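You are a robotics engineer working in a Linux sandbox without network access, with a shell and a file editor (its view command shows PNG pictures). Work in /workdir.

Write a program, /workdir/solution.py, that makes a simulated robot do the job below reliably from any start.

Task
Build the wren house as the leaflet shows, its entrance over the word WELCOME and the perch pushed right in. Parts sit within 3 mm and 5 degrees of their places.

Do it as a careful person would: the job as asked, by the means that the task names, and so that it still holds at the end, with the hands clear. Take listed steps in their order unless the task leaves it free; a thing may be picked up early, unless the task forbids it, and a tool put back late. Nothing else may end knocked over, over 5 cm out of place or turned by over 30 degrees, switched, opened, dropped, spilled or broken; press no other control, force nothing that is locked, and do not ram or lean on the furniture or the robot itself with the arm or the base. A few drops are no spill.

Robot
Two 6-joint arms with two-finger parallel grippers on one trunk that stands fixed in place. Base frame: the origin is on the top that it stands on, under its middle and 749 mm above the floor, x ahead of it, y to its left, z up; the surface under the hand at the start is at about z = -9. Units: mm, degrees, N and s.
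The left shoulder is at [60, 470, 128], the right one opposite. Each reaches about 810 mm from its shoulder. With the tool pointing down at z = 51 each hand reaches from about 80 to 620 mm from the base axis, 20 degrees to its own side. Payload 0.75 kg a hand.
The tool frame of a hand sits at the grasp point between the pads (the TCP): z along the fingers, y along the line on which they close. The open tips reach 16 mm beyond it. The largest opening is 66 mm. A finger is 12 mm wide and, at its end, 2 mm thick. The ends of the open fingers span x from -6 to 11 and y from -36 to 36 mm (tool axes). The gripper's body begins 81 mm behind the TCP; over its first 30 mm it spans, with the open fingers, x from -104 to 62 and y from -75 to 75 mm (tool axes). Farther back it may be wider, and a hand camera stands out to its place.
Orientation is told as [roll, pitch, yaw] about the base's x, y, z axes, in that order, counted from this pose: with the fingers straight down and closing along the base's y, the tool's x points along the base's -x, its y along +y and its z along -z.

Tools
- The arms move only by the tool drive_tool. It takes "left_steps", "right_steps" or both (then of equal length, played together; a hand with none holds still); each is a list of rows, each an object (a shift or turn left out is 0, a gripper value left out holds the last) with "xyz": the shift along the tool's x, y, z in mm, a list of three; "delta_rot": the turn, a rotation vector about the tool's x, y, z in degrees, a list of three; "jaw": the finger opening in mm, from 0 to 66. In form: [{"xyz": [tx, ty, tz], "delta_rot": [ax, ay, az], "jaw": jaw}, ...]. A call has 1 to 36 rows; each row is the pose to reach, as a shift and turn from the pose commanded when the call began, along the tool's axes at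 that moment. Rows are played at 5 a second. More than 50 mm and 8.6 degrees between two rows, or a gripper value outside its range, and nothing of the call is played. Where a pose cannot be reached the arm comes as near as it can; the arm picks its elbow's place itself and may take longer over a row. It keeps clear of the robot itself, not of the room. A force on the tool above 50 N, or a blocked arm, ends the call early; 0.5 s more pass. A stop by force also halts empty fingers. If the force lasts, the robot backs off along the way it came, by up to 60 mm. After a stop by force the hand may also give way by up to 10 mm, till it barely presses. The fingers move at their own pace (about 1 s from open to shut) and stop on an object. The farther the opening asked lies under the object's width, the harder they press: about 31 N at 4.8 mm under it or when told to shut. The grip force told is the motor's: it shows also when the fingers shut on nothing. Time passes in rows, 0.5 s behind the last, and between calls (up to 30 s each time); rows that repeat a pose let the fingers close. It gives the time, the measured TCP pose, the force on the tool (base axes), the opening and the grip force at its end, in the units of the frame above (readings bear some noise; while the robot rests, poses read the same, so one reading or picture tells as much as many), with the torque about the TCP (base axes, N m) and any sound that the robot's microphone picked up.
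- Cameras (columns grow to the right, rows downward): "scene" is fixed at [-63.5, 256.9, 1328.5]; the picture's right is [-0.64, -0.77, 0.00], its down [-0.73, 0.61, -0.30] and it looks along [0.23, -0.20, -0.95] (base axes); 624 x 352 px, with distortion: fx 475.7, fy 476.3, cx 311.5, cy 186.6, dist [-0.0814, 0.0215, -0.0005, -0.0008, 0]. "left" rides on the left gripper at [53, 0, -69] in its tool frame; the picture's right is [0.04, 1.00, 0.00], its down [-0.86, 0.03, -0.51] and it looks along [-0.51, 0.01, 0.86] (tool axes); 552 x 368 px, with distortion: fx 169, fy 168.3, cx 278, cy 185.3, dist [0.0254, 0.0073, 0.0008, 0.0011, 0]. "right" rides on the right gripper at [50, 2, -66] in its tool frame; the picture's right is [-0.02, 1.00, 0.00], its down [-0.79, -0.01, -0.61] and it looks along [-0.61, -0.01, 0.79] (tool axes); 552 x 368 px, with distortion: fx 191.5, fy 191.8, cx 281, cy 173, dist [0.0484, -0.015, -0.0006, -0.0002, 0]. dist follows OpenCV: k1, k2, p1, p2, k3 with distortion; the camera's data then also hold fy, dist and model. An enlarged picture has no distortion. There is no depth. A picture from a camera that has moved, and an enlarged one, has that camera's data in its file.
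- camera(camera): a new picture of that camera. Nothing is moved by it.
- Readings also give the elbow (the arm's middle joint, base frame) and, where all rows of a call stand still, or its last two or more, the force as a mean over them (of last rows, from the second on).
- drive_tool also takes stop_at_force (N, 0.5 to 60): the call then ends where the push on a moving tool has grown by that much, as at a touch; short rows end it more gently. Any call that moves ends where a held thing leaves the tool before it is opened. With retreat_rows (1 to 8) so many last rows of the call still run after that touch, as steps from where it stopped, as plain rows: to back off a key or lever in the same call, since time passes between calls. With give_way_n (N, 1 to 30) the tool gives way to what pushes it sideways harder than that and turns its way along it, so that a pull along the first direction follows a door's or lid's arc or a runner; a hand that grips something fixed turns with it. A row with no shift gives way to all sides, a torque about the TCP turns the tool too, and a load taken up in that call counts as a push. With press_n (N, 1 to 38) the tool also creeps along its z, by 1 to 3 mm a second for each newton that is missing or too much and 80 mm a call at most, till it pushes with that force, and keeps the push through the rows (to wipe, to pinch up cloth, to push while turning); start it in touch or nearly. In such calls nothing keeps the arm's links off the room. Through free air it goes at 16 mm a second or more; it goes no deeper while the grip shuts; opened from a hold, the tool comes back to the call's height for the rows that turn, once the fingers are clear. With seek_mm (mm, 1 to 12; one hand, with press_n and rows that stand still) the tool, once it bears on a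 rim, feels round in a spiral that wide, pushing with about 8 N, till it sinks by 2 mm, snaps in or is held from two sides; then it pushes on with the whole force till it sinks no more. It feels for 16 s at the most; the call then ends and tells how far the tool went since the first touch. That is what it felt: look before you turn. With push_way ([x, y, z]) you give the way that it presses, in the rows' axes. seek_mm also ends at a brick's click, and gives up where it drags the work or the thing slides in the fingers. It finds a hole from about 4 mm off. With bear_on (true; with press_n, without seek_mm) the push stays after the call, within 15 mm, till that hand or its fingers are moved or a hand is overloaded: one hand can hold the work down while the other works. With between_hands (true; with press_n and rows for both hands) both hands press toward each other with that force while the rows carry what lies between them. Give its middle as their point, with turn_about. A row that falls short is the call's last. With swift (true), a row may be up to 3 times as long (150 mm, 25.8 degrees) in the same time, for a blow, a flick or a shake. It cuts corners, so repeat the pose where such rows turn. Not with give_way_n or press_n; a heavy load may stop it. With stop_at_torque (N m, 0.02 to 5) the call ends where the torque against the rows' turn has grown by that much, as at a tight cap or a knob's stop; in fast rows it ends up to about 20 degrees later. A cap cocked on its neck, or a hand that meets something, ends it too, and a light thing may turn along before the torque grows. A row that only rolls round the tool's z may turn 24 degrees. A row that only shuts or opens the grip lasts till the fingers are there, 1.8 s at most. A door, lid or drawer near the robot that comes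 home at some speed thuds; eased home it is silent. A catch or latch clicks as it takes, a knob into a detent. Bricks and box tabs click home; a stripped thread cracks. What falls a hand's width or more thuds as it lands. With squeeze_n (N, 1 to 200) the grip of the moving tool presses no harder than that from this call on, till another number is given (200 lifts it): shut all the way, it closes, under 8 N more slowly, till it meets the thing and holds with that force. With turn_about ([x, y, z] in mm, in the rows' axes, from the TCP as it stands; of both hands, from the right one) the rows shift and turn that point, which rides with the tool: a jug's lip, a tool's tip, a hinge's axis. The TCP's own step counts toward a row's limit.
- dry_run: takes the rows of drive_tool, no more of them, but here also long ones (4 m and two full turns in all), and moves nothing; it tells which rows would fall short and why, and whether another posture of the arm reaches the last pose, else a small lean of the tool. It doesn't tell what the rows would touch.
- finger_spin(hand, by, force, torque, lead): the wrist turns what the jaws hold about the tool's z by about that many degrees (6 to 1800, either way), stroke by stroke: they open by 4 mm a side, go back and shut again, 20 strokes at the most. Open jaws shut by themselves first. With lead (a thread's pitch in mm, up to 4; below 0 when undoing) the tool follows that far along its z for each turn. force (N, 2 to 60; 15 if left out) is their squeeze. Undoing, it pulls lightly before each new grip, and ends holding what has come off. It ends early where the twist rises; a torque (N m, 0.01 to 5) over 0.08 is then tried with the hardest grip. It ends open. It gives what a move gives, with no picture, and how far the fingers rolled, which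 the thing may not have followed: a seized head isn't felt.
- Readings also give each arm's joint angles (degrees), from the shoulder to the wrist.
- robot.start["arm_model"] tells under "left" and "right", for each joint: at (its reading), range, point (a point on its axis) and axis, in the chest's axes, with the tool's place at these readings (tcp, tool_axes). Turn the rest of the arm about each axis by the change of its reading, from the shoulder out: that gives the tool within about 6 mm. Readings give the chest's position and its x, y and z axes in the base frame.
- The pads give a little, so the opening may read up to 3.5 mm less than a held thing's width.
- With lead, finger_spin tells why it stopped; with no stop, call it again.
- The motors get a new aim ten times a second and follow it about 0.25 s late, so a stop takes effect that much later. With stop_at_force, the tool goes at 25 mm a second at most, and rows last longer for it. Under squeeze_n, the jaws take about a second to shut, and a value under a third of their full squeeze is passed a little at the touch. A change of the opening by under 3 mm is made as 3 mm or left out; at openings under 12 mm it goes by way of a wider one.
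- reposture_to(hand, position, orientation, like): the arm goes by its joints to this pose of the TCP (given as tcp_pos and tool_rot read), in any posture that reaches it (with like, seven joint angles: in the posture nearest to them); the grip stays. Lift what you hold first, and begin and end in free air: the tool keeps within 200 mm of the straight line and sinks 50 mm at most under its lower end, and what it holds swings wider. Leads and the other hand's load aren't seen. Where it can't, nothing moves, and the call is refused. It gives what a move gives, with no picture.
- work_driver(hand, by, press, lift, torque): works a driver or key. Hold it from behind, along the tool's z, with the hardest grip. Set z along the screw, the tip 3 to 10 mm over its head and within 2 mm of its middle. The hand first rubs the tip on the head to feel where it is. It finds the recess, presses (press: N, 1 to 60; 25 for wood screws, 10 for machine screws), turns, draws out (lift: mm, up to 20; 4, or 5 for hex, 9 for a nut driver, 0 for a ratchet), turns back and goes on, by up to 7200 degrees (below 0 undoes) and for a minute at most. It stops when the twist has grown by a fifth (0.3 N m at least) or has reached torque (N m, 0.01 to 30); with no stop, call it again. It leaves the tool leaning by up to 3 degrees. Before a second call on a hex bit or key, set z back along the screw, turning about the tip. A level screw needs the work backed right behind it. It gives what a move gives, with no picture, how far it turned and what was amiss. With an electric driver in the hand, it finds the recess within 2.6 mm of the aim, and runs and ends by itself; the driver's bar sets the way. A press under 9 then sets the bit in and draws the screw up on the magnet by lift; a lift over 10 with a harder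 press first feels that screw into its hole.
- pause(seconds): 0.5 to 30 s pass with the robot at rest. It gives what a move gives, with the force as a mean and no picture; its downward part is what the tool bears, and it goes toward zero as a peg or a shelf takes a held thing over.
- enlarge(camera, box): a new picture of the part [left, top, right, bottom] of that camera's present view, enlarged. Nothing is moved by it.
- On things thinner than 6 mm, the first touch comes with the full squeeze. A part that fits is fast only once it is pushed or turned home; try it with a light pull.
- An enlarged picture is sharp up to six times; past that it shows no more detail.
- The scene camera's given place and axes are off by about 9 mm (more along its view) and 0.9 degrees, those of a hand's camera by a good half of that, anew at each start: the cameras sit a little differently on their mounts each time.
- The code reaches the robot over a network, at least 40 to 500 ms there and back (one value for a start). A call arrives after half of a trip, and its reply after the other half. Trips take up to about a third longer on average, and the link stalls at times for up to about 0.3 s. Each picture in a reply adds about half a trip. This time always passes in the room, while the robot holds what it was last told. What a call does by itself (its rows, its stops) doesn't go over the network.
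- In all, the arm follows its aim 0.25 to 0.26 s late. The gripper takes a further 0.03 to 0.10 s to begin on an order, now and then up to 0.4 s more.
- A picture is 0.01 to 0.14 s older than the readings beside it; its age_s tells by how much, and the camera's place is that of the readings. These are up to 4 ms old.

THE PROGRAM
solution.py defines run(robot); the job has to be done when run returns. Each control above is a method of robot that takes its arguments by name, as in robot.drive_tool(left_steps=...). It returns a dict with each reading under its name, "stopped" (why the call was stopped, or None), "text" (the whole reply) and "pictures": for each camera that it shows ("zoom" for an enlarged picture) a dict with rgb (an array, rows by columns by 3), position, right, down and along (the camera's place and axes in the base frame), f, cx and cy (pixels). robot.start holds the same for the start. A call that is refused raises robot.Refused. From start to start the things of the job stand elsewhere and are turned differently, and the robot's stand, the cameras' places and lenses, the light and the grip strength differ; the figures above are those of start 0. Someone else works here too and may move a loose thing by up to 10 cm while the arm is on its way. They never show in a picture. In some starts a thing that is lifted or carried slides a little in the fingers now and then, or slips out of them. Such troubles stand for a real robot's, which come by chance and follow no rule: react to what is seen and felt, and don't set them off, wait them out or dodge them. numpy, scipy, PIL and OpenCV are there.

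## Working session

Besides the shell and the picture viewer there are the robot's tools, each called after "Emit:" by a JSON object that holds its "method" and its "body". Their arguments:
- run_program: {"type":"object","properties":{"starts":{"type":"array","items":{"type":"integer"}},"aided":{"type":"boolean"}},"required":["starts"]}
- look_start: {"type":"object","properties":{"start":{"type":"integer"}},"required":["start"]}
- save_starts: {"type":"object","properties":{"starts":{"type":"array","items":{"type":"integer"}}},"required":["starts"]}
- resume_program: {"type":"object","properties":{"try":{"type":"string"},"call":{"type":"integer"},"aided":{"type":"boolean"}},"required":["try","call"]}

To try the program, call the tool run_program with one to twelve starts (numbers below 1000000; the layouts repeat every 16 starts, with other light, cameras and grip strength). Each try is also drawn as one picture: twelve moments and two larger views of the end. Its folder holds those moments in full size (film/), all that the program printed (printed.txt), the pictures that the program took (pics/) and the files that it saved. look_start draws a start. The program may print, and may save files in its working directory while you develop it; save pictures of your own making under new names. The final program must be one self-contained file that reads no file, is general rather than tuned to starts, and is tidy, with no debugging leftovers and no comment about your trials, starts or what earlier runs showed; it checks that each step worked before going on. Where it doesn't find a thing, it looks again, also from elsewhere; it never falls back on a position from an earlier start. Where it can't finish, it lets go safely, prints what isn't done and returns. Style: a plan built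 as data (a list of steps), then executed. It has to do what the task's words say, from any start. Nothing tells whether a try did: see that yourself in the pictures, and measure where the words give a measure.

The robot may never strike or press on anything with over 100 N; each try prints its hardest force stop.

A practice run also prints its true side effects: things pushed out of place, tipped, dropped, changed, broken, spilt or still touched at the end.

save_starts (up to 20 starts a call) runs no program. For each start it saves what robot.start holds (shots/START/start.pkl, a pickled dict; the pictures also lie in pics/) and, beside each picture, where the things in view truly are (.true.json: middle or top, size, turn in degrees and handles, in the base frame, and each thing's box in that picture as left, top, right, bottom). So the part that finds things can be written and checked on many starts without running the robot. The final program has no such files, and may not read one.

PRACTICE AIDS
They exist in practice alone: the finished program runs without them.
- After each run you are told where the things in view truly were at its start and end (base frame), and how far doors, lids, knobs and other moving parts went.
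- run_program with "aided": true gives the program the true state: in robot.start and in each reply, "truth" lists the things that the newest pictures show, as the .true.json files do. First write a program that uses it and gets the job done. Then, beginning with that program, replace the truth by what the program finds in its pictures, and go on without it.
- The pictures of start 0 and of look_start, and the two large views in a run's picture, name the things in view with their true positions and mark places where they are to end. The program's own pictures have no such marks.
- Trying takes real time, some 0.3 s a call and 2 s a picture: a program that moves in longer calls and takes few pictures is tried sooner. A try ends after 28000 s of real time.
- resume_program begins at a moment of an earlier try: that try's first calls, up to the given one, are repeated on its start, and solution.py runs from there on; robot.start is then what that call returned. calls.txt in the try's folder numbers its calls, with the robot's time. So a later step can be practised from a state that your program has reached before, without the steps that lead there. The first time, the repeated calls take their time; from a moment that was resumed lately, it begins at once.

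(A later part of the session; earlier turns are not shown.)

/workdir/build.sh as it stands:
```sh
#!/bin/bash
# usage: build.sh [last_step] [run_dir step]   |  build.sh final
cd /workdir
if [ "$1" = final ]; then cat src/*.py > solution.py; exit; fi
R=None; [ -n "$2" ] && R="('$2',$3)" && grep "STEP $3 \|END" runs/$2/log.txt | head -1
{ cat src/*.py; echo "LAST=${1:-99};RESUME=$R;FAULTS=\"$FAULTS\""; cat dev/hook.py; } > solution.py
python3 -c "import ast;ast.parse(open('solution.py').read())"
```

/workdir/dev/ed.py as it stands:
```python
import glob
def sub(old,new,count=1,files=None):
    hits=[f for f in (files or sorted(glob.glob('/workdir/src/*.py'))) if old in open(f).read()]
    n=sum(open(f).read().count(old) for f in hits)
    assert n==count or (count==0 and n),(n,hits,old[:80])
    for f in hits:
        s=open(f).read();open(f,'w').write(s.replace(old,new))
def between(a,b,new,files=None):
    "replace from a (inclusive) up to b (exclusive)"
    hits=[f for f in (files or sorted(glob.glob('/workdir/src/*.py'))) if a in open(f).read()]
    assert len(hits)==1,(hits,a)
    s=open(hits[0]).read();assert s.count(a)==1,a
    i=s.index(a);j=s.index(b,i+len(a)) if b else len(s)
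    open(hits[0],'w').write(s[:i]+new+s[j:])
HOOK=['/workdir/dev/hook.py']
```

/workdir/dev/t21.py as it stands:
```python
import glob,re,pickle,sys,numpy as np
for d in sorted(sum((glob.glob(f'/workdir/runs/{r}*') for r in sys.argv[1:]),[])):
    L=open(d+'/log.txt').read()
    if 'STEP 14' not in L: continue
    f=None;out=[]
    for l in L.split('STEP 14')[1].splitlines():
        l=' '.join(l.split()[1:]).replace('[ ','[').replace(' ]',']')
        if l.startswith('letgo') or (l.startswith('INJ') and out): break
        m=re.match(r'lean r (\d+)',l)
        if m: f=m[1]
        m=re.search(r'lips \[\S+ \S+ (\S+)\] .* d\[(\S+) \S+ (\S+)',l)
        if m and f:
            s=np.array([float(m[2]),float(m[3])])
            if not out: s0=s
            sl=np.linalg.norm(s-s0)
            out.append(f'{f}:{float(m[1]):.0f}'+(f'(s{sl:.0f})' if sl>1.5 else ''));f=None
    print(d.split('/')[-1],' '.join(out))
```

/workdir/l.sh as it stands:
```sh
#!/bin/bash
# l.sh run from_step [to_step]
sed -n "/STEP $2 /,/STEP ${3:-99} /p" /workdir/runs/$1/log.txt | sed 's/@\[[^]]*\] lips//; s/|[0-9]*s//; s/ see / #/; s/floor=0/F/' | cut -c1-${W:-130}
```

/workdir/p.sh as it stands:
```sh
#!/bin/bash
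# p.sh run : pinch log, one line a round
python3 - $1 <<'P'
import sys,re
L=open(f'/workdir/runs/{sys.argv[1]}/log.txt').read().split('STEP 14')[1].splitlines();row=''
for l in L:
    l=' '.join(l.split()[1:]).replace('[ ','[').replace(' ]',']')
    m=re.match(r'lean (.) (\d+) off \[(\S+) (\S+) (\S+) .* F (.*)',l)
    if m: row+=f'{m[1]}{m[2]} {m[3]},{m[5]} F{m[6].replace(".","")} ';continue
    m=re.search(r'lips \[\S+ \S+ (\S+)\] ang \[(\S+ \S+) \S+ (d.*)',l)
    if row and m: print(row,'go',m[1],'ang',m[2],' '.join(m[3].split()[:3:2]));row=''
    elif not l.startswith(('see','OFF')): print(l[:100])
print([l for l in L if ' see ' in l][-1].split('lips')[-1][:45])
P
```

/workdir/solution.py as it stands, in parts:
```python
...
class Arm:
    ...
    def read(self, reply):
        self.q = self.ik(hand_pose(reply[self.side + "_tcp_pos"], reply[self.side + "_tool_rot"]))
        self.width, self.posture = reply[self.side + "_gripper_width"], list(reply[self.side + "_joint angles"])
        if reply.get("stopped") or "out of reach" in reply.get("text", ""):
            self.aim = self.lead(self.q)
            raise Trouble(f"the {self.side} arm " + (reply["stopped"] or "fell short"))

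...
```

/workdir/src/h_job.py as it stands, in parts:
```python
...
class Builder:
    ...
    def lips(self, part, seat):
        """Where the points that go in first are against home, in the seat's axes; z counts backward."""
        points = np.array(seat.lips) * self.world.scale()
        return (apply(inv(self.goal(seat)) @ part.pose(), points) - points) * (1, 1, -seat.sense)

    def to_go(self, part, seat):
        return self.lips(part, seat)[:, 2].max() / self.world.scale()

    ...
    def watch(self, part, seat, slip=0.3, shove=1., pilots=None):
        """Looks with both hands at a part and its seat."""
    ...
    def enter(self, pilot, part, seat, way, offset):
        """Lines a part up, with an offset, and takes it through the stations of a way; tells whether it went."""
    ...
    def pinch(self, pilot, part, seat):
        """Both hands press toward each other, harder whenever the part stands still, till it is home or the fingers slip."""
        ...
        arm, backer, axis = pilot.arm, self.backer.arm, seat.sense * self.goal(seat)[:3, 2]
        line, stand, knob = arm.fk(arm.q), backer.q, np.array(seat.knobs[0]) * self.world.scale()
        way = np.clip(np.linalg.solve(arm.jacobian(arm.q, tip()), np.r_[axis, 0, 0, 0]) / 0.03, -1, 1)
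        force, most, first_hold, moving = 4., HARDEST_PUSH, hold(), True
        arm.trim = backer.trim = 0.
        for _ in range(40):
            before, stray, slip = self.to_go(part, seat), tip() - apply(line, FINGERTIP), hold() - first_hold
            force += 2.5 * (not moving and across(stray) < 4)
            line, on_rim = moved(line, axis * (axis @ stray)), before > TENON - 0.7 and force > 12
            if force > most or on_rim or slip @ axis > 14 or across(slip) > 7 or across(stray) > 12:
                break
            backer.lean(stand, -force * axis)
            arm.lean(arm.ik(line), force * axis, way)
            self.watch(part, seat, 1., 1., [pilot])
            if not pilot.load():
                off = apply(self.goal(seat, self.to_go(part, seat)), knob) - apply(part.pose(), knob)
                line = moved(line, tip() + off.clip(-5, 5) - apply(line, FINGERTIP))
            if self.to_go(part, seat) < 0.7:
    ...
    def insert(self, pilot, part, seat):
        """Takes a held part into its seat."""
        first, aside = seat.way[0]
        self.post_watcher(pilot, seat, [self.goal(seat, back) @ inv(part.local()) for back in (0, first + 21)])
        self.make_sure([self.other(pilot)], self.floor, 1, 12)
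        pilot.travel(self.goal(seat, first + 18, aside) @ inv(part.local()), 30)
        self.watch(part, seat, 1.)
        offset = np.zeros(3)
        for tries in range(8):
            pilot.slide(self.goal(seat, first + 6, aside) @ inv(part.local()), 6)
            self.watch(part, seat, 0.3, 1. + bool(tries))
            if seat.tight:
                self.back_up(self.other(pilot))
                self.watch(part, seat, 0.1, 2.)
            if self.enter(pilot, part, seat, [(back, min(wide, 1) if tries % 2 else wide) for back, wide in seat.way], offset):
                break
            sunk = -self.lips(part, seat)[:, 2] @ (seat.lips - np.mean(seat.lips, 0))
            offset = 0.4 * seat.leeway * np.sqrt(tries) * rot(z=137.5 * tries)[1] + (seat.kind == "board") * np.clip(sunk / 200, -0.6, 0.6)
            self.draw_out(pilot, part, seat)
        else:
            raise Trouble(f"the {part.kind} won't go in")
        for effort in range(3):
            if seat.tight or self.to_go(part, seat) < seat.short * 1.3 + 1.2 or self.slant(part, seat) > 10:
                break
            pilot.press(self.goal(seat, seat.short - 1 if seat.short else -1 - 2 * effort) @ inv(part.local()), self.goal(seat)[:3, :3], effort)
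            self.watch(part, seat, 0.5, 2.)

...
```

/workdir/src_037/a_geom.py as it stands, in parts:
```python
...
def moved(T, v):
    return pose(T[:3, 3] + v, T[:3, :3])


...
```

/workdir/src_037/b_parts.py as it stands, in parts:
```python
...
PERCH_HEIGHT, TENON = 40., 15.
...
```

```bash
cd /workdir && ./p.sh 039_start121 | cut -c1-150 | sed -n '9,140p'
```

```text
grasp right 7.7 jaw 33 tip [0. 1.1 -28.] z [0. 1. 0.3] q [49. 27. 89. 36. 73. -48.]
grip 11.9
l4 -3.2,0.1 F[3 0 -3] r4 -0.1,0.2 F[-8 -12 -1]  go 16.5 ang -1.4 -0.4 d[0. -0.4
l6 -3.6,-0.3 F[0 -0 -5] r6 -0.1,0.3 F[-5 -11 0]  go 16.8 ang -1.7 -0.5 d[0.3 -0.8
l9 -3.6,-0.4 F[1 2 -5] r9 -0.2,-0.1 F[-3 -12 1]  go 16.4 ang -1.1 -0.6 d[0.2 -0.7
l12 -1.2,0.2 F[-1 5 -1] r12 -0.3,0. F[-5 -17 1]  go 16.2 ang -1.3 -0.6 d[0.2 -0.7
enter False
l4 -2.9,-0.4 F[1 -1 -4] r4 -0.3,0.1 F[-6 -9 1]  go 15.8 ang 0.8 0. d[-0.1 -0.8
l7 -3.7,-0.5 F[0 0 -6] r7 -2.1,0.5 F[-6 -11 -1]  go 15.7 ang 0.7 -0.6 d[-0.1 -0.8
l9 -3.4,1.1 F[1 -1 -5] r9 -4.1,1. F[-6 -10 0]  go 15.7 ang 1.7 -0.9 d[-0.2 -0.7
l12 -5.7,0.7 F[0 2 -6] r12 -4.2,1.4 F[-8 -16 0]  go 15.1 ang 1.3 -1. d[-0.2 -0.6
l14 -3.6,0.1 F[0 3 -7] r14 -2.1,0.7 F[-9 -22 -0]  go 15.6 ang -0. -0.3 d[-0.1 -0.9
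enter False
enter False
l4 -2.3,0.3 F[-1 0 -2] r4 -0.3,0.3 F[-8 -14 1]  go 16.4 ang -0.5 -0.3 d[-0.2 -1.7
l6 -2.8,-0.2 F[-2 3 -4] r6 -0.4,0.4 F[-5 -13 2]  go 16.4 ang -0.3 -0. d[-0.3 -1.6
l9 -2.2,-0.6 F[-0 4 -3] r9 -0.5,0.4 F[-5 -15 2]  go 15.8 ang -0.4 -0.7 d[-0.3 -1.5
l12 -2.1,0.2 F[-1 7 -1] r12 -1.,0.5 F[-8 -20 -1]  go 16.1 ang -0.8 -0.9 d[0.1 -2.2
enter False
l4 -2.9,-0.1 F[0 -1 -2] r4 -0.8,0.1 F[-7 -11 -1]  go 14.8 ang 1.4 2.1 d[-0.7 -1.6
l6 -3.2,0.2 F[0 0 -1] r6 -3.2,0.4 F[-6 -10 0]  go 14.5 ang 1.7 1.9 d[-0.7 -1.5
l9 -5.1,0.7 F[-0 1 -5] r9 -5.,0.5 F[-7 -12 -0]  go 15.1 ang 1.5 0.1 d[-0.8 -1.4
l9 -4.3,-0.1 F[0 0 -7] r9 -3.8,1.1 F[-8 -14 -1]  go 15.4 ang 0.6 -0.4 d[-0.6 -1.8
l12 -2.4,-0.7 F[0 2 -8] r12 -0.3,0.8 F[-10 -22 1]  go 14.6 ang 0.6 0.7 d[-0.7 -1.6
l14 5.1,-0.9 F[6 7 -6] r14 -0.1,0.9 F[-8 -26 1]  go 14.8 ang 0. 1. d[-0.5 -2.1
l16 6.,0.2 F[7 12 -4] r16 0.3,0.5 F[-4 -23 3]  go 14.1 ang 0.9 1.8 d[-0.6 -1.7
l19 2.9,-1.4 F[4 14 -6] r19 0.4,0.7 F[-9 -32 1]  go 13.9 ang 1.4 2.2 d[-0.8 -1.3
l22 3.2,-1.4 F[3 19 -6] r22 0.4,0.5 F[-0 -25 5]  go 13.5 ang 1.2 2.1 d[-0.7 -1.5
l24 4.,-1.4 F[4 21 -7] r24 0.4,0.6 F[-7 -34 1]  go 12.5 ang 1.5 2.3 d[-0.8 -1.3
l26 3.8,-1.1 F[7 26 -5] r26 0.4,0.6 F[-6 -37 0]  go 12.6 ang 1.6 2.2 d[-0.7 -1.4
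l29 4.,-1.1 F[8 27 -9] r29 0.7,1.3 F[-7 -39 2]  go 12.7 ang 1.4 1.9 d[-0.5 -1.8
enter False
enter False
l4 -3.2,0.3 F[0 2 -1] r4 -0.8,0.8 F[-8 -13 -0]  go 15. ang -0.9 -0.2 d[-0.8 -2.2
l6 -2.,0.8 F[3 2 -2] r6 -0.9,0.6 F[-7 -16 1]  go 15. ang -0.9 -0.1 d[-0.7 -2.3
l9 -2.9,-0.1 F[-0 3 -6] r9 -1.1,0.8 F[-6 -15 2]  go 15. ang -0.8 -0.1 d[-0.8 -2.1
l12 -1.6,-0.2 F[-2 7 -0] r12 -1.1,0.6 F[-8 -22 0]  go 14.8 ang -0.8 -0.1 d[-0.9 -1.9
l14 -0.5,-0.7 F[-1 10 -5] r14 -0.8,0.5 F[-2 -18 2]  go 15.1 ang -0.9 -0.3 d[-0.6 -2.4
l16 1.3,0.3 F[0 12 -1] r16 -0.7,0.3 F[0 -19 2]  go 14.8 ang -1.1 -0.9 d[-0.5 -2.7
l19 1.4,0.3 F[3 12 -6] r19 -0.1,0.8 F[-10 -32 -0]  go 14.2 ang -0.9 -0.7 d[-0.5 -2.6
l22 0.4,-0.7 F[2 14 -7] r22 -0.1,0.8 F[-7 -31 1]  go 13.7 ang -0.6 -0.5 d[-0.8 -2.
l24 1.4,-0.2 F[4 18 -4] r24 0.2,1.2 F[-8 -34 1]  go 13.3 ang -0.5 -0.7 d[-0.8 -2.
l26 1.8,-0.3 F[4 19 -8] r26 0.3,2.2 F[-6 -35 1]  go 11.5 ang -0.2 1.3 d[-0.9 -1.7
l26 2.2,-0.6 F[6 18 -7] r26 0.4,2.3 F[-7 -38 1]  go 10.5 ang -0.4 1.8 d[-0.8 -1.9
l29 1.9,-1.1 F[5 21 -8] r29 1.,2.7 F[-7 -42 3]  go 10. ang -1.1 1.6 d[-0.6 -2.4
letgo
grip 0.0
l4 -3.,0.1 F[-3 3 -1] r4 -0.4,-0.9 F[-5 -8 3]  go 7.8 ang 2.9 2.4 d[2.7 3.1
l7 -3.,0.2 F[1 3 -4] r7 0.2,-1.1 F[-6 -11 -2]  go 7.9 ang 3.1 2.4 d[2.8 2.8
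l9 -1.1,1.2 F[-2 4 -2] r9 1.4,-0.3 F[-5 -11 -2]  go 7.6 ang 1.3 -0.9 d[2.8 3.3
l11 0.7,1.4 F[3 7 -3] r11 1.4,-0.6 F[-2 -14 -1]  go 7.6 ang -0.1 -2.8 d[2.7 3.3
l14 -0.8,-0.3 F[0 10 -5] r14 3.7,0.1 F[2 -13 -2]  go 7.5 ang -0.5 -3.9 d[2.7 3.4
l16 0.7,0.7 F[1 11 -2] r16 3.,0.1 F[8 -12 -1]  go 5.3 ang -1.1 -4.5 d[2.5 5.6
l16 0.,0.2 F[-1 11 -4] r16 0.2,1.1 F[2 -16 -2]  go 2.1 ang -2.4 -1.3 d[2.5 8.8
l16 0.,0.2 F[0 12 -2] r16 -1.3,2.1 F[0 -21 4]  go 0.2 ang -2.3 0.6 d[2.6 10.5
l16 0.5,0.1 F[1 13 -2] r16 0.9,0.7 F[-5 -23 2]  go -0.1 ang -1. 0. d[2.6 10.9
l19 0.6,0.2 F[5 12 -4] r19 0.4,0.1 F[-1 -24 2]  go 0.1 ang -1.9 0. d[2.6 10.7
tamp
STEP 15 look the house over real 1925 cpu 81
END
1284|1612s see 269 floor=0.85 @[267.9 -15.2 1
```

```bash
cd /workdir; W=150 ./l.sh 039_start121 14 15 | grep -v lean | sed -n '14,110p' | awk '{$1="";print}' | sed 's/perch=/p/' | cut -c1-100
```

```text
 DID set_down
 grasp right 7.7 jaw 33 tip [ 0. 1.1 -28. ] z [0. 1. 0.3] q [ 49. 27. 89. 36. 73. -48.]
 #163 p0.83 @[459. -329.2 -1.7 150.3]
 #164 p0.80 @[459.3 -329.1 -1.4 150.4]
 #165 p0.81 @[459.4 -328.6 -1.3 150.3]
 grip 11.9
 #166 p0.78 lips [199.3 11.1 319.8] ang [38.9 -146.1 -11.3] d[-0.1 0. -0.2 0.1 -0.4 0.3]
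 #167 F.86 @[255.9 16.1 11.4 -0.2]
 #168 F.80 p0.88 [-0. 1.8 39.3] ang [0.5 0.4 -0.1] d[-0.6 -0.1 1.1 0.1 -1.1 0.3]
 #169 F.80 p0.82 [0.1 0.3 26.8] ang [0. 0.1 0.1] d[-0.8 -0. 1.3 0.1 -1.2 0.2]
 #170 WWF.59 p0.79 [0.1 0.3 26.9] ang [-0. -0.1 0.2] d[-0.8 -0. 1.2 0. -1.1 0.2]
 #171 F.60 p0.75 [0.8 0.4 20.8] ang [-0.1 -0.3 0. ] d[-0.7 0. 1. 0. -1.1 0.1]
 #172 F.59 p0.86 [-0. 0.1 21.1] ang [-0.4 -0.4 0. ] d[-0.6 -0. 0.9 0. -0.8 0.1]
 #173 F.65 p0.85 [0.6 0.2 15. ] ang [-0.6 -0.2 0.2] d[-0.4 0. 0.5 0. -1. 0.1]
 #174 F.83 p0.86 [0.8 -0.3 16.5] ang [-1.4 -0.4 0.3] d[0. -0. -0.4 0. -0.3 0.1]
 #175 F.85 p0.87 [0.9 -0.4 16.8] ang [-1.7 -0.5 0.3] d[0.3 -0. -0.8 0. 0.1 0.1]
 #176 F.85 p0.85 [0.9 -0.3 16.4] ang [-1.1 -0.6 0. ] d[0.2 -0. -0.7 0. -0.3 0.1]
 #177 F.85 p0.85 [0.9 -0.4 16.2] ang [-1.3 -0.6 0.1] d[0.2 -0. -0.7 0. -0.2 0.1]
 enter False
 #178 WWF.66 p0.83 [0.5 -0.2 16. ] ang [-0. -0.4 0.1] d[0.2 -0. -0.7 0. -0.2 0.1]
 #179 WF.68 p0.85 [0.4 -0.1 15.9] ang [0.5 -0.4 0.1] d[0.2 -0. -0.7 0. -0.2 0.1]
 #180 WF.64 p0.84 [0.2 -0.2 16.1] ang [1.6 0.6 0. ] d[0.2 -0. -0.9 -0. -1.7 -0. ]
 #181 F.61 p0.82 [0.2 -0.9 16.3] ang [1.2 0.8 -0. ] d[0.2 -0. -1. -0. -2.7 -0.1]
 #182 F.64 p0.81 [0.2 -1. 16.4] ang [0.6 0.9 0.2] d[0.1 -0. -1.2 -0.1 -3.6 -0.2]
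 #183 F.65 p0.85 [0.3 -0.7 16.1] ang [0.6 -0.7 0. ] d[0.1 -0. -1.2 -0.1 -4.1 -0.2]
 #184 F.59 p0.86 [0.4 -1. 15.9] ang [1.3 0.3 -0.1] d[-0.1 0. -1. -0.1 -4.9 -0.2]
 #185 F.65 p0.81 [-0. -0.6 15.8] ang [0.8 0. -0.1] d[-0.1 -0. -0.8 -0.1 -4.5 -0.2]
 #186 F.67 p0.84 [-0.1 -1. 15.7] ang [0.7 -0.6 -0.1] d[-0.1 0. -0.8 -0.1 -4.5 -0.2]
 #187 WF.70 p0.85 [-0.2 -1.2 15.7] ang [1.7 -0.9 0.4] d[-0.2 0. -0.7 -0. -5. -0.1]
 #188 F.60 p0.84 [-0.2 -1.2 15.1] ang [1.3 -1. 0.4] d[-0.2 0. -0.6 -0. -5.1 -0.1]
 #189 WF.80 p0.87 [0.2 -0.8 15.6] ang [-0. -0.3 -0.3] d[-0.1 0. -0.9 -0. -4.4 -0.1]
 enter False
 #190 WF.66 p0.83 [0.1 -0.4 15.3] ang [-0.6 -1.1 0.1] d[-0.1 0. -0.8 -0. -4.2 -0. ]
 #191 F.62 p0.87 [0.1 -0.4 15.3] ang [-0.6 -1. 0.1] d[-0. 0. -0.9 -0. -4.3 -0. ]
 #192 WF.62 p0.85 [0.2 -1.1 14.8] ang [4.9 3.4 0. ] d[-0.7 0. -0.2 -0.1 -9.1 -0.4]
 #193 WF.65 p0.84 [-0.4 -1.3 15.3] ang [1. 1.3 0.3] d[-0.7 0. -0.7 -0.1 -10.2 -0.4]
 #194 WF.74 p0.86 [-0.3 -2. 16.7] ang [0.4 -0.1 -0.4] d[-0.5 0. -1.1 -0.1 -10.8 -0.4]
 #195 F.67 p0.88 [1.1 -0.9 19.3] ang [0.1 -0.2 -0.1] d[-0.5 0. -1.2 -0.1 -11. -0.5]
 #196 F.69 p0.86 [2.4 -0.1 17.1] ang [-0.5 0.4 -0.1] d[-0.4 0. -1.3 -0.1 -10.8 -0.5]
 enter False
 #197 F.65 p0.84 [0.5 1. 25.8] ang [-0.4 0.4 0.1] d[-0.4 0. -1.3 -0.1 -10.9 -0.5]
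 #198 F.60 p0.83 [0.6 1. 26. ] ang [-0.5 0.6 0.1] d[-0.4 0. -1.3 -0.1 -10.8 -0.4]
 #199 F.63 p0.87 [0.6 0.7 20.7] ang [-0.1 -0.2 -0.3] d[-0.3 0. -1.4 -0.1 -10.8 -0.4]
 #200 F.62 p0.86 [0.8 -0.1 20.9] ang [-0.1 -0.1 -0.3] d[-0.3 0. -1.5 -0.1 -10.9 -0.4]
 #201 F.64 p0.86 [0.4 -0. 19.9] ang [-0.1 -0.2 -0.3] d[-0.3 -0. -1.4 -0.1 -10.9 -0.4]
 #202 F.63 p0.90 [1. -0.3 15.7] ang [-0.3 -0.4 -0.3] d[-0.2 0. -1.7 -0.1 -10.8 -0.5]
 #203 F.77 p0.86 [1.2 -0.6 16.4] ang [-0.5 -0.3 -0.1] d[-0.2 0. -1.7 -0.2 -10.8 -0.6]
 #204 F.78 p0.86 [1.2 -0.7 16.4] ang [-0.3 -0. -0.1] d[-0.3 0. -1.6 -0.2 -11. -0.6]
 #205 F.71 p0.86 [1.1 -0.4 15.8] ang [-0.4 -0.7 -0.2] d[-0.3 0. -1.5 -0.1 -10.8 -0.5]
 #206 F.75 p0.85 [1. -0.8 16.1] ang [-0.8 -0.9 -0.2] d[0.1 0. -2.2 -0.2 -10.4 -0.6]
 enter False
 #207 F.65 p0.86 [0.9 -0.7 16.2] ang [0.3 -0.4 -0.1] d[0. 0. -2.1 -0.1 -10.4 -0.5]
 #208 WF.65 p0.86 [0.7 -0.5 16. ] ang [0.9 -0.3 0. ] d[0. 0.1 -2.1 -0.2 -10.4 -0.5]
 #209 WWF.57 p0.75 [-0.3 1. 15.3] ang [0.6 -1.5 0.1] d[-0.1 0.1 -2.1 -0.2 -11.5 -0.7]
 #210 F.59 p0.85 [0.5 -1.9 15.8] ang [2.3 2.5 -0.2] d[-0.2 0. -2.4 -0.2 -14. -0.6]
 #211 F.62 p0.86 [0.1 -0.5 15.3] ang [0.9 0.3 0. ] d[-0.4 0. -2.3 -0.2 -15. -0.7]
 #212 F.65 p0.89 [0.4 -0.9 15.8] ang [0.8 2.1 0.2] d[-0.4 0. -2.2 -0.2 -15.9 -0.6]
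 #213 F.69 p0.89 [0.4 -1. 15.3] ang [1.5 2.7 0.1] d[-0.6 0. -1.9 -0.2 -16.6 -0.6]
 #214 F.69 p0.81 [0.1 -0.9 14.8] ang [1.4 2.1 0.1] d[-0.7 0. -1.6 -0.2 -16.7 -0.7]
 #215 F.61 p0.86 [-0.2 -1.2 14.5] ang [1.7 1.9 0.1] d[-0.7 0. -1.5 -0.2 -16.9 -0.6]
 #216 WF.69 p0.89 [-0.2 -1.3 15.1] ang [1.5 0.1 0.4] d[-0.8 0. -1.4 -0.2 -16.8 -0.6]
 #217 WF.62 p0.84 [0. -1.6 15.4] ang [0.6 -0.4 0.3] d[-0.6 0. -1.8 -0.2 -16.6 -0.6]
 #218 F.62 p0.90 [0.2 -1. 14.6] ang [0.6 0.7 0.2] d[-0.7 0. -1.6 -0.1 -16.7 -0.5]
 #219 F.72 p0.90 [0.4 -0.8 14.8] ang [0. 1. 0.] d[-0.5 0. -2.1 -0.2 -15.9 -0.7]
 #220 F.72 p0.90 [0.7 -1. 14.1] ang [0.9 1.8 -0.2] d[-0.6 0.1 -1.7 -0.2 -16.7 -0.7]
 #221 F.73 p0.90 [0.8 -1.1 13.9] ang [1.4 2.2 -0.1] d[-0.8 0.1 -1.3 -0.2 -17.2 -0.8]
 #222 F.69 p0.90 [0.8 -1.1 13.5] ang [1.2 2.1 -0.1] d[-0.7 0.1 -1.5 -0.2 -16.9 -0.8]
 #223 F.72 p0.91 [0.7 -1.1 12.5] ang [1.5 2.3 -0.2] d[-0.8 0.1 -1.3 -0.2 -17.1 -0.7]
 #224 F.78 p0.92 [0.7 -1.4 12.6] ang [1.6 2.2 -0.2] d[-0.7 0. -1.4 -0.2 -17.1 -0.7]
 #225 F.76 p0.91 [1.1 -2.2 12.7] ang [1.4 1.9 -0.2] d[-0.5 0. -1.8 -0.2 -16.6 -0.8]
 enter False
 #226 WWF.51 p0.90 [0.3 -1.7 11.7] ang [0.7 -0.6 0. ] d[-0.6 0. -1.6 -0.2 -16.5 -0.6]
 #227 WWF.50 p0.91 [0.4 -1.7 11.9] ang [0.6 -0.6 0.1] d[-0.6 0. -1.6 -0.1 -16.5 -0.4]
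 #228 WWF.50 p0.89 [0.3 -1.5 12. ] ang [0.3 1.8 -0. ] d[-0.7 0. -1.7 -0.2 -16.7 -0.7]
 #229 WWF.55 p0.87 [0. -1.5 13. ] ang [0.2 1. -0.1] d[-0.9 0. -1.7 -0.1 -17.2 -0.5]
 #230 WWF.57 p0.88 [1.4 -2.2 21.1] ang [0.2 -1.6 -0. ] d[-0.9 0. -1.8 -0.1 -17.8 -0.3]
 #231 WWF.56 p0.85 [0.5 -1.7 20.5] ang [0.1 -0.1 0. ] d[-0.9 -0. -1.9 -0.1 -17.8 -0.3]
 #232 WWF.70 p0.89 [1.8 -1.3 17. ] ang [-0.5 1. -0.2] d[-0.9 0. -1.9 -0.1 -17.8 -0.4]
 enter False
 #233 F.61 p0.87 [1. -0.4 25.3] ang [-0. 0.3 -0.2] d[-0.9 0. -1.9 -0.1 -18.1 -0.4]
 #234 F.61 p0.85 [0.9 -0.4 25.2] ang [0.1 0.2 -0.2] d[-0.9 0. -1.9 -0.1 -18.1 -0.5]
 #235 F.64 p0.86 [1.1 0.8 19.9] ang [-0.5 -0.1 0. ] d[-0.9 0. -1.9 -0.1 -18. -0.5]
 #236 F.62 p0.87 [0.4 0.7 20.2] ang [-0.5 -0.2 -0. ] d[-0.9 0. -1.9 -0.1 -18. -0.5]
 #237 F.62 p0.87 [0.5 0.4 20.1] ang [-0.5 -0.2 -0. ] d[-0.9 0. -1.9 -0.1 -17.9 -0.5]
 #238 F.64 p0.86 [0.7 0.2 20.5] ang [-0.4 0. -0. ] d[-0.9 0. -1.9 -0.1 -18. -0.5]
 #239 F.66 p0.90 [1.3 1. 15.6] ang [-0.8 0.1 0. ] d[-1. 0. -1.7 -0.2 -17.9 -0.5]
 #240 F.66 p0.87 [0.7 -0. 15. ] ang [-0.9 -0.2 0.4] d[-0.8 0.1 -2.2 -0.2 -17.6 -0.7]
 #241 F.62 p0.89 [0.8 -0.1 15. ] ang [-0.9 -0.1 0.4] d[-0.7 0. -2.3 -0.2 -17.7 -0.7]
 #242 F.60 p0.88 [0.8 -0. 15. ] ang [-0.8 -0.1 0.3] d[-0.8 0.1 -2.1 -0.2 -17.8 -0.8]
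 #243 F.60 p0.88 [0.8 0.3 14.8] ang [-0.8 -0.1 0.3] d[-0.9 0. -1.9 -0.2 -17.7 -0.7]
 #244 F.65 p0.90 [0.9 -0. 15.1] ang [-0.9 -0.3 0.3] d[-0.6 0. -2.4 -0.2 -17.5 -0.8]
 #245 F.62 p0.88 [0.9 -0.3 14.8] ang [-1.1 -0.9 0.2] d[-0.5 0. -2.7 -0.3 -16.9 -0.9]
 #246 F.62 p0.87 [0.9 -0.4 14.2] ang [-0.9 -0.7 0.2] d[-0.5 0.1 -2.6 -0.3 -17.1 -1. ]
 #247 F.62 p0.88 [0.8 -0.4 13.7] ang [-0.6 -0.5 0.1] d[-0.8 0. -2. -0.3 -17.5 -0.9]
 #248 F.68 p0.89 [0.9 -0.8 13.3] ang [-0.5 -0.7 0.2] d[-0.8 0. -2. -0.3 -17.7 -0.9]
 #249 F.65 p0.89 [0.9 -1. 11.5] ang [-0.2 1.3 0.3] d[-0.9 0.1 -1.7 -0.3 -18. -0.9]
 #250 F.63 p0.92 [1.1 -1.4 10.5] ang [-0.4 1.8 0.2] d[-0.8 0. -1.9 -0.2 -17.9 -0.9]
```

```bash
cd /workdir && for d in runs/0{2,3}*; do [ -f $d/log.txt ] && sed -n '/STEP 14/,/STEP 15/p' $d/log.txt | grep -v lean | grep -B1 -A1 'enter False' | grep lips | sed 's/.*lips \[\([^]]*\)\].*/\1/' | paste - - | sed "s|^|${d#runs/}  |"; done | head -50; cd dev; cat t21.py | head -30; python3 t21.py 037 2>&1 | cut -c1-200 | head -30
```

```text
024_start8  0.3 0.8 12.4	0.3 0.9 12.8
029_start12  0.9 2.2 14. 	0.7 -0.3 22.9
029_start15  1.1 1.8 14.3	0.2 -0.6 24.2
029_start20  1.6 0.8 14.4	-0.3 1.1 24.6
030_start30  1.9 0.1 15.6	-0.9 -0.9 25.8
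037_start121  0.9 -0.5 16.3	0.6 -0.3 15.9
037_start121  -0.2 -1.4 15. 	0.3 -0.4 15.7
039_start121  0.9 -0.4 16.2	0.5 -0.2 16. 
039_start121  0.2 -0.8 15.6	0.1 -0.4 15.3
039_start121  2.4 -0.1 17.1	0.5 1. 25.8
039_start121  1. -0.8 16.1	0.9 -0.7 16.2
039_start121  1.1 -2.2 12.7	0.3 -1.7 11.7
039_start121  1.8 -1.3 17. 	1. -0.4 25.3
python3.13: can't open file '/workdir/dev/t21.py': [Errno 2] No such file or directorycat: t21.py: No such file or directory
```

```bash
cd /workdir && ls dev; ls runs | tail -20; for r in 029_start12 029_start15 029_start20 030_start30; do echo $r; sed -n '/STEP 14/,/STEP 15/p' runs/$r/log.txt | grep -B4 'enter False' | cut -c1-60 | awk '{print $2,$3,$4}' | paste -s; done; df -h /workdir | tail -1
```

```text
cache
calls.py
cols.pkl
common.py
e1.py
e2.py
e3.py
e4.py
e5.py
e6.py
e7.py
ed.py
hook.py
servo.py
smoke.py
survey0.py
t.py
t14.py
t15.py
t16.py
t17.py
t18.py
t2.py
t_bevel.py
t_bias.py
t_cache.py
t_cal.py
t_col.py
t_col2.py
t_det.py
t_edges.py
t_fit.py
t_ideal.py
t_kp.py
t_kp2.py
t_leaf.py
t_perch.py
t_plan.py
t_servo.py
t_servo2.py
t_servo3.py
t_servo4.py
t_servo5.py
t_survey2.py
t_track.py
t_white.py
036_start101
036_start103
036_start104
036_start106
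036_start108
036_start99
037_start113
037_start116
037_start118
037_start121
037_start123
037_start125
037_start130
037_start135
037_start138
037_start143
037_start96
037_start98
038_start138
039_start121
029_start12
see 157 floor=0.89	lean l 11	lean r 11	see 158 floor=0.89	enter False 
029_start15
see 146 floor=0.94	lean l 12	lean r 12	see 147 floor=0.93	enter False 
029_start20
see 154 floor=0.85	see 155 floor=0.80	see 156 floor=0.81	see 157 floor=0.77	enter False 
030_start30
see 139 floor=0.83	see 140 floor=0.80	see 141 floor=0.81	see 142 floor=0.72	enter False 
/dev/vda        252G  8.6G   73G  11% /
```

```bash
cd /workdir/dev && python3 - <<'E'
from ed import *
sub('''            line, on_rim = moved(line, axis * (axis @ stray)), before > TENON - 0.7 and force > 12
''','''            line = moved(line, axis * (axis @ stray))
            on_rim = before > TENON - 0.7 and force > 12 and (slip @ axis > 4 or np.linalg.norm(self.lips(part, seat)[:, :2]) > 1.7)
''')
sub('''                self.watch(part, seat, 0.1, 2.)
            if self.enter(''','''                self.watch(part, seat, 0.1, 2.)
                if self.to_go(part, seat) < TENON + 2:      # the house has come along, so it does sit in its hole
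                    return self.pinch(pilot, part, seat)
            if self.enter(''')
E
cd .. && ./build.sh 99 037_start121 14
```

```text
709|932s STEP 14 perch, pushed right in real 1613 cpu 166
```

Emit:
{"method": "resume_program", "body": {"try": "037_start121", "call": 709}}

```text
start 121: the program ran to its end; ended at 1195 s after 184 calls; force stops 0; side effects: none; picture: runs/040_start121/film.png
truly, at the start (base frame, mm): wren house floor middle [371.0, 48.0, 8.0], turned 82.0 degrees; entrance gable middle [373.0, 283.0, 66.0], turned 85.0 degrees; plain gable middle [443.0, 277.0, 66.0], turned -95.0 degrees; side board middle [304.0, 358.0, 21.0], turned 85.0 degrees; side board middle [292.0, 221.0, 21.0], turned 85.0 degrees; side board middle [239.0, 364.0, 21.0], turned -95.0 degrees; side board middle [228.0, 226.0, 21.0], turned -95.0 degrees; roof slat middle [379.0, -141.0, 13.0], turned 88.0 degrees; roof slat middle [359.0, -214.0, 13.0], turned 86.0 degrees; roof slat middle [340.0, -299.0, 13.0], turned 84.0 degrees; roof slat middle [336.0, -371.0, 13.0], turned 90.0 degrees; ridge beam middle [164.0, -210.0, 22.0], turned -94.0 degrees; chimney pot middle [249.0, -131.0, 19.0], turned -43.0 degrees; perch middle [181.0, -338.0, 6.0], turned -104.0 degrees; roof rack middle [295.0, -252.0, -1.0], turned -95.0 degrees; wall rack middle [336.0, 286.0, 2.0], turned -95.0 degrees
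truly, at the end (base frame, mm): wren house floor middle [260.0, 24.0, 8.0], turned 0.0 degrees; entrance gable middle [260.0, -20.0, 77.0], turned 0.0 degrees; plain gable middle [260.0, 101.0, 77.0], turned -180.0 degrees; side board middle [202.0, 40.0, 32.0], turned -90.0 degrees; side board middle [318.0, 41.0, 32.0], turned 90.0 degrees; side board middle [202.0, 41.0, 75.0], turned 90.0 degrees; roof slat middle [328.0, 41.0, 107.0], turned -180.0 degrees; roof slat middle [291.0, 40.0, 133.0], turned -180.0 degrees; roof slat middle [192.0, 40.0, 107.0], turned -180.0 degrees; roof slat middle [228.0, 40.0, 133.0], turned -180.0 degrees; ridge beam middle [260.0, 41.0, 149.0], turned -90.0 degrees; chimney pot middle [260.0, 41.0, 178.0], turned -104.0 degrees; perch middle [261.0, -43.0, 54.0], turned 1.0 degrees; wall rack middle [336.0, 286.0, 2.0], turned -95.0 degrees; roof rack middle [298.0, -251.0, -1.0], turned -94.0 degrees
```

```bash
cd /workdir && ./p.sh 040_start121 | cut -c1-150 | sed -n '9,90p'
```

```text
grasp right 7.7 jaw 33 tip [0. 1.1 -28.] z [0. 1. 0.3] q [49. 27. 89. 36. 73. -48.]
grip 11.9
enter False
l4 0.,-0.6 F[2 4 -2] r4 -0.4,0.3 F[-7 -13 0]  go 16.5 ang -0.4 0.3 d[0.5 -0.6
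l6 -0.5,0.2 F[2 6 -1] r6 -0.2,0.1 F[2 -6 4]  go 16.6 ang -0.4 0.2 d[0.4 -0.5
l9 -0.2,0.2 F[3 6 -4] r9 0.,-0.1 F[2 -9 3]  go 16.3 ang -0.1 -0.1 d[0.5 -0.6
l12 -0.5,0.5 F[0 8 -3] r12 0.1,-0.3 F[-1 -14 2]  go 16.2 ang -0.3 -0.2 d[0.6 -0.8
l14 -2.8,-0.5 F[1 10 -5] r14 -0.4,-0.2 F[-6 -20 0]  go 16.2 ang -0.6 -0.2 d[0.7 -1.
l16 -1.1,-0.2 F[1 14 -3] r16 -0.6,0. F[-5 -23 -0]  go 15.9 ang -0.7 -0.2 d[0.7 -1.
l19 -2.1,-0.8 F[-2 14 -6] r19 -1.1,0.3 F[-4 -22 2]  go 15.2 ang -0.6 -0.5 d[0.8 -1.1
l22 -1.8,0.1 F[-1 16 -2] r22 -2.9,0.5 F[-6 -25 -1]  go 10.9 ang -0.1 -0.7 d[0.5 -0.5
l22 -1.9,1.1 F[-0 15 -1] r22 -2.7,0.5 F[-7 -25 -1]  go 5.9 ang 0.4 -1.1 d[0.2 0.1
l22 -0.9,1.5 F[2 15 -3] r22 -3.1,0.7 F[-8 -27 -2]  go 1.4 ang 0.3 -0.7 d[0.2 0.2
l22 -3.,-0. F[-1 14 -5] r22 -2.,0.8 F[-9 -31 0]  go 1.4 ang 0.1 -1.1 d[0.6 -0.7
l24 1.9,0.2 F[4 18 -3] r24 -0.9,0.8 F[-4 -30 4]  go 1. ang 0.1 -0.7 d[0.4 -0.3
l26 0.2,-0.9 F[2 21 -3] r26 -0.5,0.9 F[-6 -34 1]  go 0.9 ang 0.3 -0.5 d[0.4 -0.1
l29 1.2,-0.7 F[1 25 -4] r29 -0.5,0.9 F[-10 -42 2]  go 0.7 ang 0.2 -0.4 d[0.2 0.2
letgo
STEP 15 look the house over real 391 cpu 28
END
889|1181s see 196 floor=0.88 @[257.2 21.3 11.
```

```bash
cd /workdir && cat > dev/lint.py <<'E'
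import ast,collections,sys
src=open('/workdir/solution.py').read();t=ast.parse(src)
uses=collections.Counter()
for n in ast.walk(t):
    if isinstance(n,ast.Name) and isinstance(n.ctx,ast.Load): uses[n.id]+=1
    if isinstance(n,ast.Attribute) and isinstance(n.ctx,ast.Load): uses[n.attr]+=1
    if isinstance(n,ast.Constant) and isinstance(n.value,str): uses[n.value]+=1
for n in ast.walk(t):
    names=[]
    if isinstance(n,(ast.FunctionDef,ast.ClassDef)): names=[n.name]
    if isinstance(n,(ast.Import,ast.ImportFrom)): names=[a.asname or a.name for a in n.names]
    if isinstance(n,ast.Name) and isinstance(n.ctx,ast.Store): names=[n.id]
    if isinstance(n,ast.Attribute) and isinstance(n.ctx,ast.Store): names=[n.attr]
    for k in names:
        if not uses[k] and not k.startswith('_'): print('unused',k,n.lineno)
for f in ast.walk(t):
    if isinstance(f,ast.FunctionDef):
        loads={n.id for n in ast.walk(f) if isinstance(n,ast.Name) and isinstance(n.ctx,ast.Load)}
        for k in {n.id for n in ast.walk(f) if isinstance(n,ast.Name) and isinstance(n.ctx,ast.Store)}|{a.arg for a in f.args.args}:
            if k not in loads and k not in('_','self'): print('local',f.name,k)
print(max(map(len,src.splitlines())),len(src.splitlines()))
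E
./build.sh final; python3 dev/lint.py; cat src/a_geom.py src/d_vision.py
```

```text
unused heading 82
unused run 2205
144 2212
from collections import defaultdict, namedtuple
from contextlib import suppress
from dataclasses import dataclass
from itertools import combinations, product

import cv2
import numpy as np
from scipy.spatial import ConvexHull, cKDTree
from scipy.spatial.distance import cdist
from scipy.spatial.transform import Rotation


# ---------------------------------------------------------------- poses

UP = np.array([0., 0., 1.])


def unit(v):
    v = np.asarray(v, float)
    return v / np.maximum(np.linalg.norm(v, axis=-1, keepdims=True), 1e-12)


def rot(x=0., y=0., z=0.):
    """Rotation matrix of a rotation vector in degrees."""
    return cv2.Rodrigues(np.radians([float(x), float(y), float(z)]))[0]


def rotvec(R):
    return Rotation.from_matrix(R[:3, :3]).as_rotvec(degrees=True)


def pose(p=(0, 0, 0), R=None):
    T = np.eye(4)
    T[:3, 3] = p
    if R is not None:
        T[:3, :3] = R
    return T


def shift(x=0., y=0., z=0.):
    return pose((x, y, z))


def turn(x=0., y=0., z=0.):
    return pose(R=rot(x, y, z))


def inv(T):
    return pose(-T[:3, :3].T @ T[:3, 3], T[:3, :3].T)


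def apply(T, points):
    return np.asarray(points, float) @ T[:3, :3].T + T[:3, 3]


def nudge(T, d):
    """T shifted by d[:3] and turned about its own origin by d[3:], both in outer axes."""
    return pose(T[:3, 3] + d[:3], rot(*d[3:]) @ T[:3, :3])


def delta(A, B):
    """The nudge that takes A to B."""
    return np.r_[B[:3, 3] - A[:3, 3], rotvec(B[:3, :3] @ A[:3, :3].T)]


def apart(A, B):
    d = delta(A, B)
    return np.linalg.norm(d[:3]), np.linalg.norm(d[3:])


def moved(T, v):
    return pose(T[:3, 3] + v, T[:3, :3])


def frame_along(direction, roll):
    """A rotation whose z is the direction; at no roll its y is as near the base's y as can be."""
    z = unit(direction)
    x = unit(np.cross((0.001, 1, 0), z))
    return np.c_[x, np.cross(z, x), z] @ rot(z=roll)


def heading(T):
    return np.degrees(np.arctan2(T[1, 0], T[0, 0]))


def wrap(degrees):
    return (degrees + 180.) % 360. - 180.


# ---------------------------------------------------------------- shapes

def box(x0, x1, y0, y1, z0, z1):
    return np.array([(x, y, z) for x in (x0, x1) for y in (y0, y1) for z in (z0, z1)], float)


def ring(radius, z, sides):
    a = np.arange(sides) * 2 * np.pi / sides
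    return np.c_[radius * np.cos(a), radius * np.sin(a), np.full(sides, z)]


def face_planes(points):
    equations = ConvexHull(points).equations
    return equations[np.unique(np.round(equations, 4) + 0., axis=0, return_index=True)[1]]


class Shape:
    """A solid made of convex pieces, with points sampled along all edges that can show in a picture."""

    STEP = 0.5

    def __init__(self, paint, pieces=(), bevel=0.):
        self.paint, self.bevel = paint, bevel
        self.pieces = [(np.asarray(p, float), face_planes(p), paint) for p in pieces]
        self.rows = []
        for points, _, _ in self.pieces:
            self.add_piece_edges(points)

    def contains(self, points):
        return np.any([(points @ planes[:, :3].T + planes[:, 3]).max(-1) < 0 for _, planes, _ in self.pieces], 0)

    def add_edge(self, points, tangent, n1, n2, sharp, paint):
        rank = (np.arange(len(points)) * 0.6180339887 + 0.37 * len(self.rows)) % 1
        columns = [np.broadcast_to(c, points.shape) for c in (points, tangent, n1, n2)]
        self.rows.append(np.c_[np.hstack(columns), np.full(len(points), sharp), np.full(len(points), paint), rank])

    def line(self, a, b):
        n = max(1, int(np.linalg.norm(b - a) / self.STEP))
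        return a + np.outer((np.arange(n) + 0.5) / n, b - a)

    def add_piece_edges(self, points):
        hull = ConvexHull(points)
        for i, neighbours in enumerate(hull.neighbors):
            for k, j in enumerate(neighbours):
                n1, n2 = hull.equations[i, :3], hull.equations[j, :3]
                if j > i and n1 @ n2 < 0.999:
                    a, b = points[np.delete(hull.simplices[i], k)]
                    along, out = self.line(a, b), unit(n1 + n2)
                    beside = [along + 0.01 * n - 0.05 * unit(out - n * (out @ n)) for n in (n1, n2)]
                    free = ~self.contains(beside[0]) & ~self.contains(beside[1])
                    self.add_edge(along[free], unit(b - a), n1, n2, n1 @ n2 < 0.8, self.paint)

    def add_circle(self, T, radius, z, n1, n2, paint, sharp=True):
        """A round edge about T's z between two faces whose normals are given as (radial, axial)."""
        out = ring(1., 0., max(12, int(2 * np.pi * radius / self.STEP)))
        normals = [(out * n[0] + UP * n[1]) @ T[:3, :3].T for n in (n1, n2)]
        self.add_edge(apply(T, out * radius + UP * z), np.cross(UP, out) @ T[:3, :3].T, *normals, sharp, paint)

    def add_lathe(self, T, profile, paint, rooted=False, sides=36):
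        """A turned solid about T's z; profile lists (radius, z) from foot to head."""
        profile = np.array(profile, float)
        steps = unit(np.diff(profile, axis=0))
        normals = [(0., -1.)] + [(s[1], -s[0]) for s in steps] + [(0., 1.)]
        if rooted:
            normals[0] = normals[1]
        for k, (radius, z) in enumerate(profile):
            sharp = np.dot(normals[k], normals[k + 1]) < 0.3 or (rooted and k == 0)
            self.add_circle(T, radius, z, normals[k], normals[k + 1], paint, sharp)
        for (r0, z0), (r1, z1), n in zip(profile, profile[1:], normals[1:]):
            if z1 > z0:
                points = apply(T, np.vstack([ring(r0, z0, 10), ring(r1, z1, 10)]))
                self.pieces.append((points, face_planes(points), paint))
                for k, (a, b) in enumerate(zip(apply(T, ring(r0, z0, sides)), apply(T, ring(r1, z1, sides)))):
                    n1, n2 = (T[:3, :3] @ rot(z=(k + h) * 360 / sides) @ (n[0], 0, n[1]) for h in (-0.5, 0.5))
                    self.add_edge(self.line(a, b), unit(b - a), n1, n2, False, paint)

    def done(self):
        rows = np.vstack(self.rows)
        self.points, self.tangents, self.n1, self.n2 = (rows[:, k:k + 3] for k in (0, 3, 6, 9))
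        self.sharp, self.paints, self.rank = rows[:, 12] > 0, rows[:, 13].astype(int), rows[:, 14]
        corners = np.vstack([p for p, _, _ in self.pieces])
        body = np.vstack([p for p, _, paint in self.pieces if paint == self.paint])
        self.hull = body[ConvexHull(body).vertices]
        self.skin = np.vstack([self.hull, self.points[np.unique(np.floor(self.points / 5), axis=0, return_index=True)[1]]])
        self.planes = np.vstack([planes for _, planes, _ in self.pieces])
        self.starts = np.cumsum([0] + [len(planes) for _, planes, _ in self.pieces[:-1]])
        self.middle, self.half = (corners.min(0) + corners.max(0)) / 2, np.ptp(corners, axis=0) / 2
        filling = self.middle + self.half * np.random.default_rng(0).uniform(-1, 1, (200, 3))
        self.core = filling[self.contains(filling)]
        self.radius = np.linalg.norm(corners - self.middle, axis=1).max()
        return self


# ---------------------------------------------------------------- pictures

# Paints by their hue, which is log(red / green) and log(green / blue): middle and spread.
HUES = [(WOOD, (0.19, 0.31), (0.09, 0.11)), (RED, (0.68, 0.14), (0.22, 0.19)), (RED, (0.58, 0.40), (0.11, 0.2)),
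        (WHITE, (0.01, 0.09), (0.06, 0.07)), (WHITE, (0.03, 0.07), (0.09, 0.1)), (GREEN, (-0.3, 0.23), (0.11, 0.11)),
        (YELLOW, (0.18, 0.95), (0.09, 0.28)), (TABLE, (-0.16, -0.08), (0.05, 0.07))]


def hue(colours):
    return -np.diff(np.log(colours + 10.), axis=-1)


def paint_odds(hues):
    odds = np.full(hues.shape[:-1] + (METAL + 1,), 1e-9)
    for paint, middle, spread in HUES:
        odds[..., paint] += (1 + (((hues - middle) / spread) ** 2).sum(-1) / 8) ** -5 / np.sqrt(np.prod(spread))
    return odds


HUE_STEPS = np.arange(-1., 1.6, 0.01)
PAINT_ODDS = paint_odds(np.stack(np.meshgrid(HUE_STEPS, HUE_STEPS, indexing="ij"), -1))
PAINT_SHARES = (PAINT_ODDS / PAINT_ODDS.sum(-1, keepdims=True)).astype(np.float32)
PAINT_SHARES[..., WOOD] += PAINT_SHARES[..., YELLOW] + PAINT_SHARES[..., RED] * np.clip(6.5 - 10 * HUE_STEPS, 0, 1)[:, None]
PAINT_SHARES[..., DOWEL] = PAINT_SHARES[..., WOOD]


class Picture:
    """One picture with its lens data; frame is the camera's pose (right, down, along) as the robot tells it."""

    def __init__(self, data, hand=None, other=None):
        self.rgb = np.ascontiguousarray(data["rgb"][..., :3])
        self.size = np.array(self.rgb.shape[1::-1])
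        self.f = np.array([data["f"], data.get("fy", data["f"])], float)
        self.centre = np.array([data["cx"], data["cy"]], float) - 0.5
        self.dist = np.array(data.get("dist", np.zeros(5)), float)
        u, _, vt = np.linalg.svd(np.c_[data["right"], data["down"], data["along"]])
        self.frame = pose(data["position"], u @ vt)
        self.hand = hand
        if hand:
            self.q, self.width = hand.arm.ik(self.frame @ inv(hand.arm.told_mount)), hand.arm.width
            self.other_arm = other.arm.q, other.arm.width
        self.smooth = cv2.GaussianBlur(self.rgb.astype(np.float32), (0, 0), 0.8)

    def camera(self):
        return self.hand.camera(self.q)

    def project(self, points):
        """Pixels of points given in the camera's axes."""
        xy = points[..., :2] / np.maximum(points[..., 2:], 1.)
        if self.dist.any():
            k1, k2, p1, p2, k3 = self.dist
            x, y = np.moveaxis(np.clip(xy, -3, 3), -1, 0)
            r2 = np.minimum(x * x + y * y, 4.)
            xy = xy * (1 + r2 * (k1 + r2 * (k2 + r2 * k3)))[..., None] + np.stack(
                [2 * p1 * x * y + p2 * (r2 + 2 * x * x), p1 * (r2 + 2 * y * y) + 2 * p2 * x * y], -1)
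        return xy * self.f + self.centre

    def shows(self, points, border=3):
        uv = self.project(points)
        return (points[..., 2] > 15) & np.all((uv > border) & (uv < self.size - 1 - border), -1)

    def may_show(self, solid):
        x, y, z = apply(inv(self.camera()), solid.middle)
        low, high = -self.centre / self.f, (self.size - self.centre) / self.f
        beyond = np.r_[(low * z - (x, y)) / np.hypot(1, low), ((x, y) - high * z) / np.hypot(1, high)]
        return beyond.max() < solid.radius

    def likeness(self, colours, paints):
        cells = np.clip((hue(colours) - self.hand.cast + 1.005) * 100, 0, len(HUE_STEPS) - 1).astype(int)
        return PAINT_SHARES[cells[..., 0], cells[..., 1], paints]

    def paints(self):
        """How much each pixel looks like each paint, from 0 to 255. White has to be bright as well."""
        shares = self.likeness(self.smooth, slice(TABLE + 1))
        shares[..., WHITE] *= np.minimum(self.smooth.min(-1) / self.smooth[self.fingers() == 0].mean() - 0.25, 1)
        return (255 * shares.clip(0, 1)).astype(np.uint8)

    def sample(self, image, uv):
        flat = uv.reshape(-1, uv.shape[-2], 2).astype(np.float32)
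        values = cv2.remap(image, flat, None, cv2.INTER_LINEAR, borderMode=cv2.BORDER_REPLICATE)
        return values.reshape(uv.shape[:-1] + image.shape[2:])

    def fingers(self):
        """Mask of the camera's own fingers."""
        mask = np.zeros(self.rgb.shape[:2], np.uint8)
        for side, shape in FINGERS.items():
            points = apply(inv(self.hand.lens()) @ shift(y=side * self.width / 2), shape.points)
            uv = self.project(points[points[:, 2] > 3])
            cv2.fillConvexPoly(mask, cv2.convexHull(uv.astype(np.int32)), 1)
        return cv2.dilate(mask, np.ones((int(self.f[0] / 20),) * 2))
```

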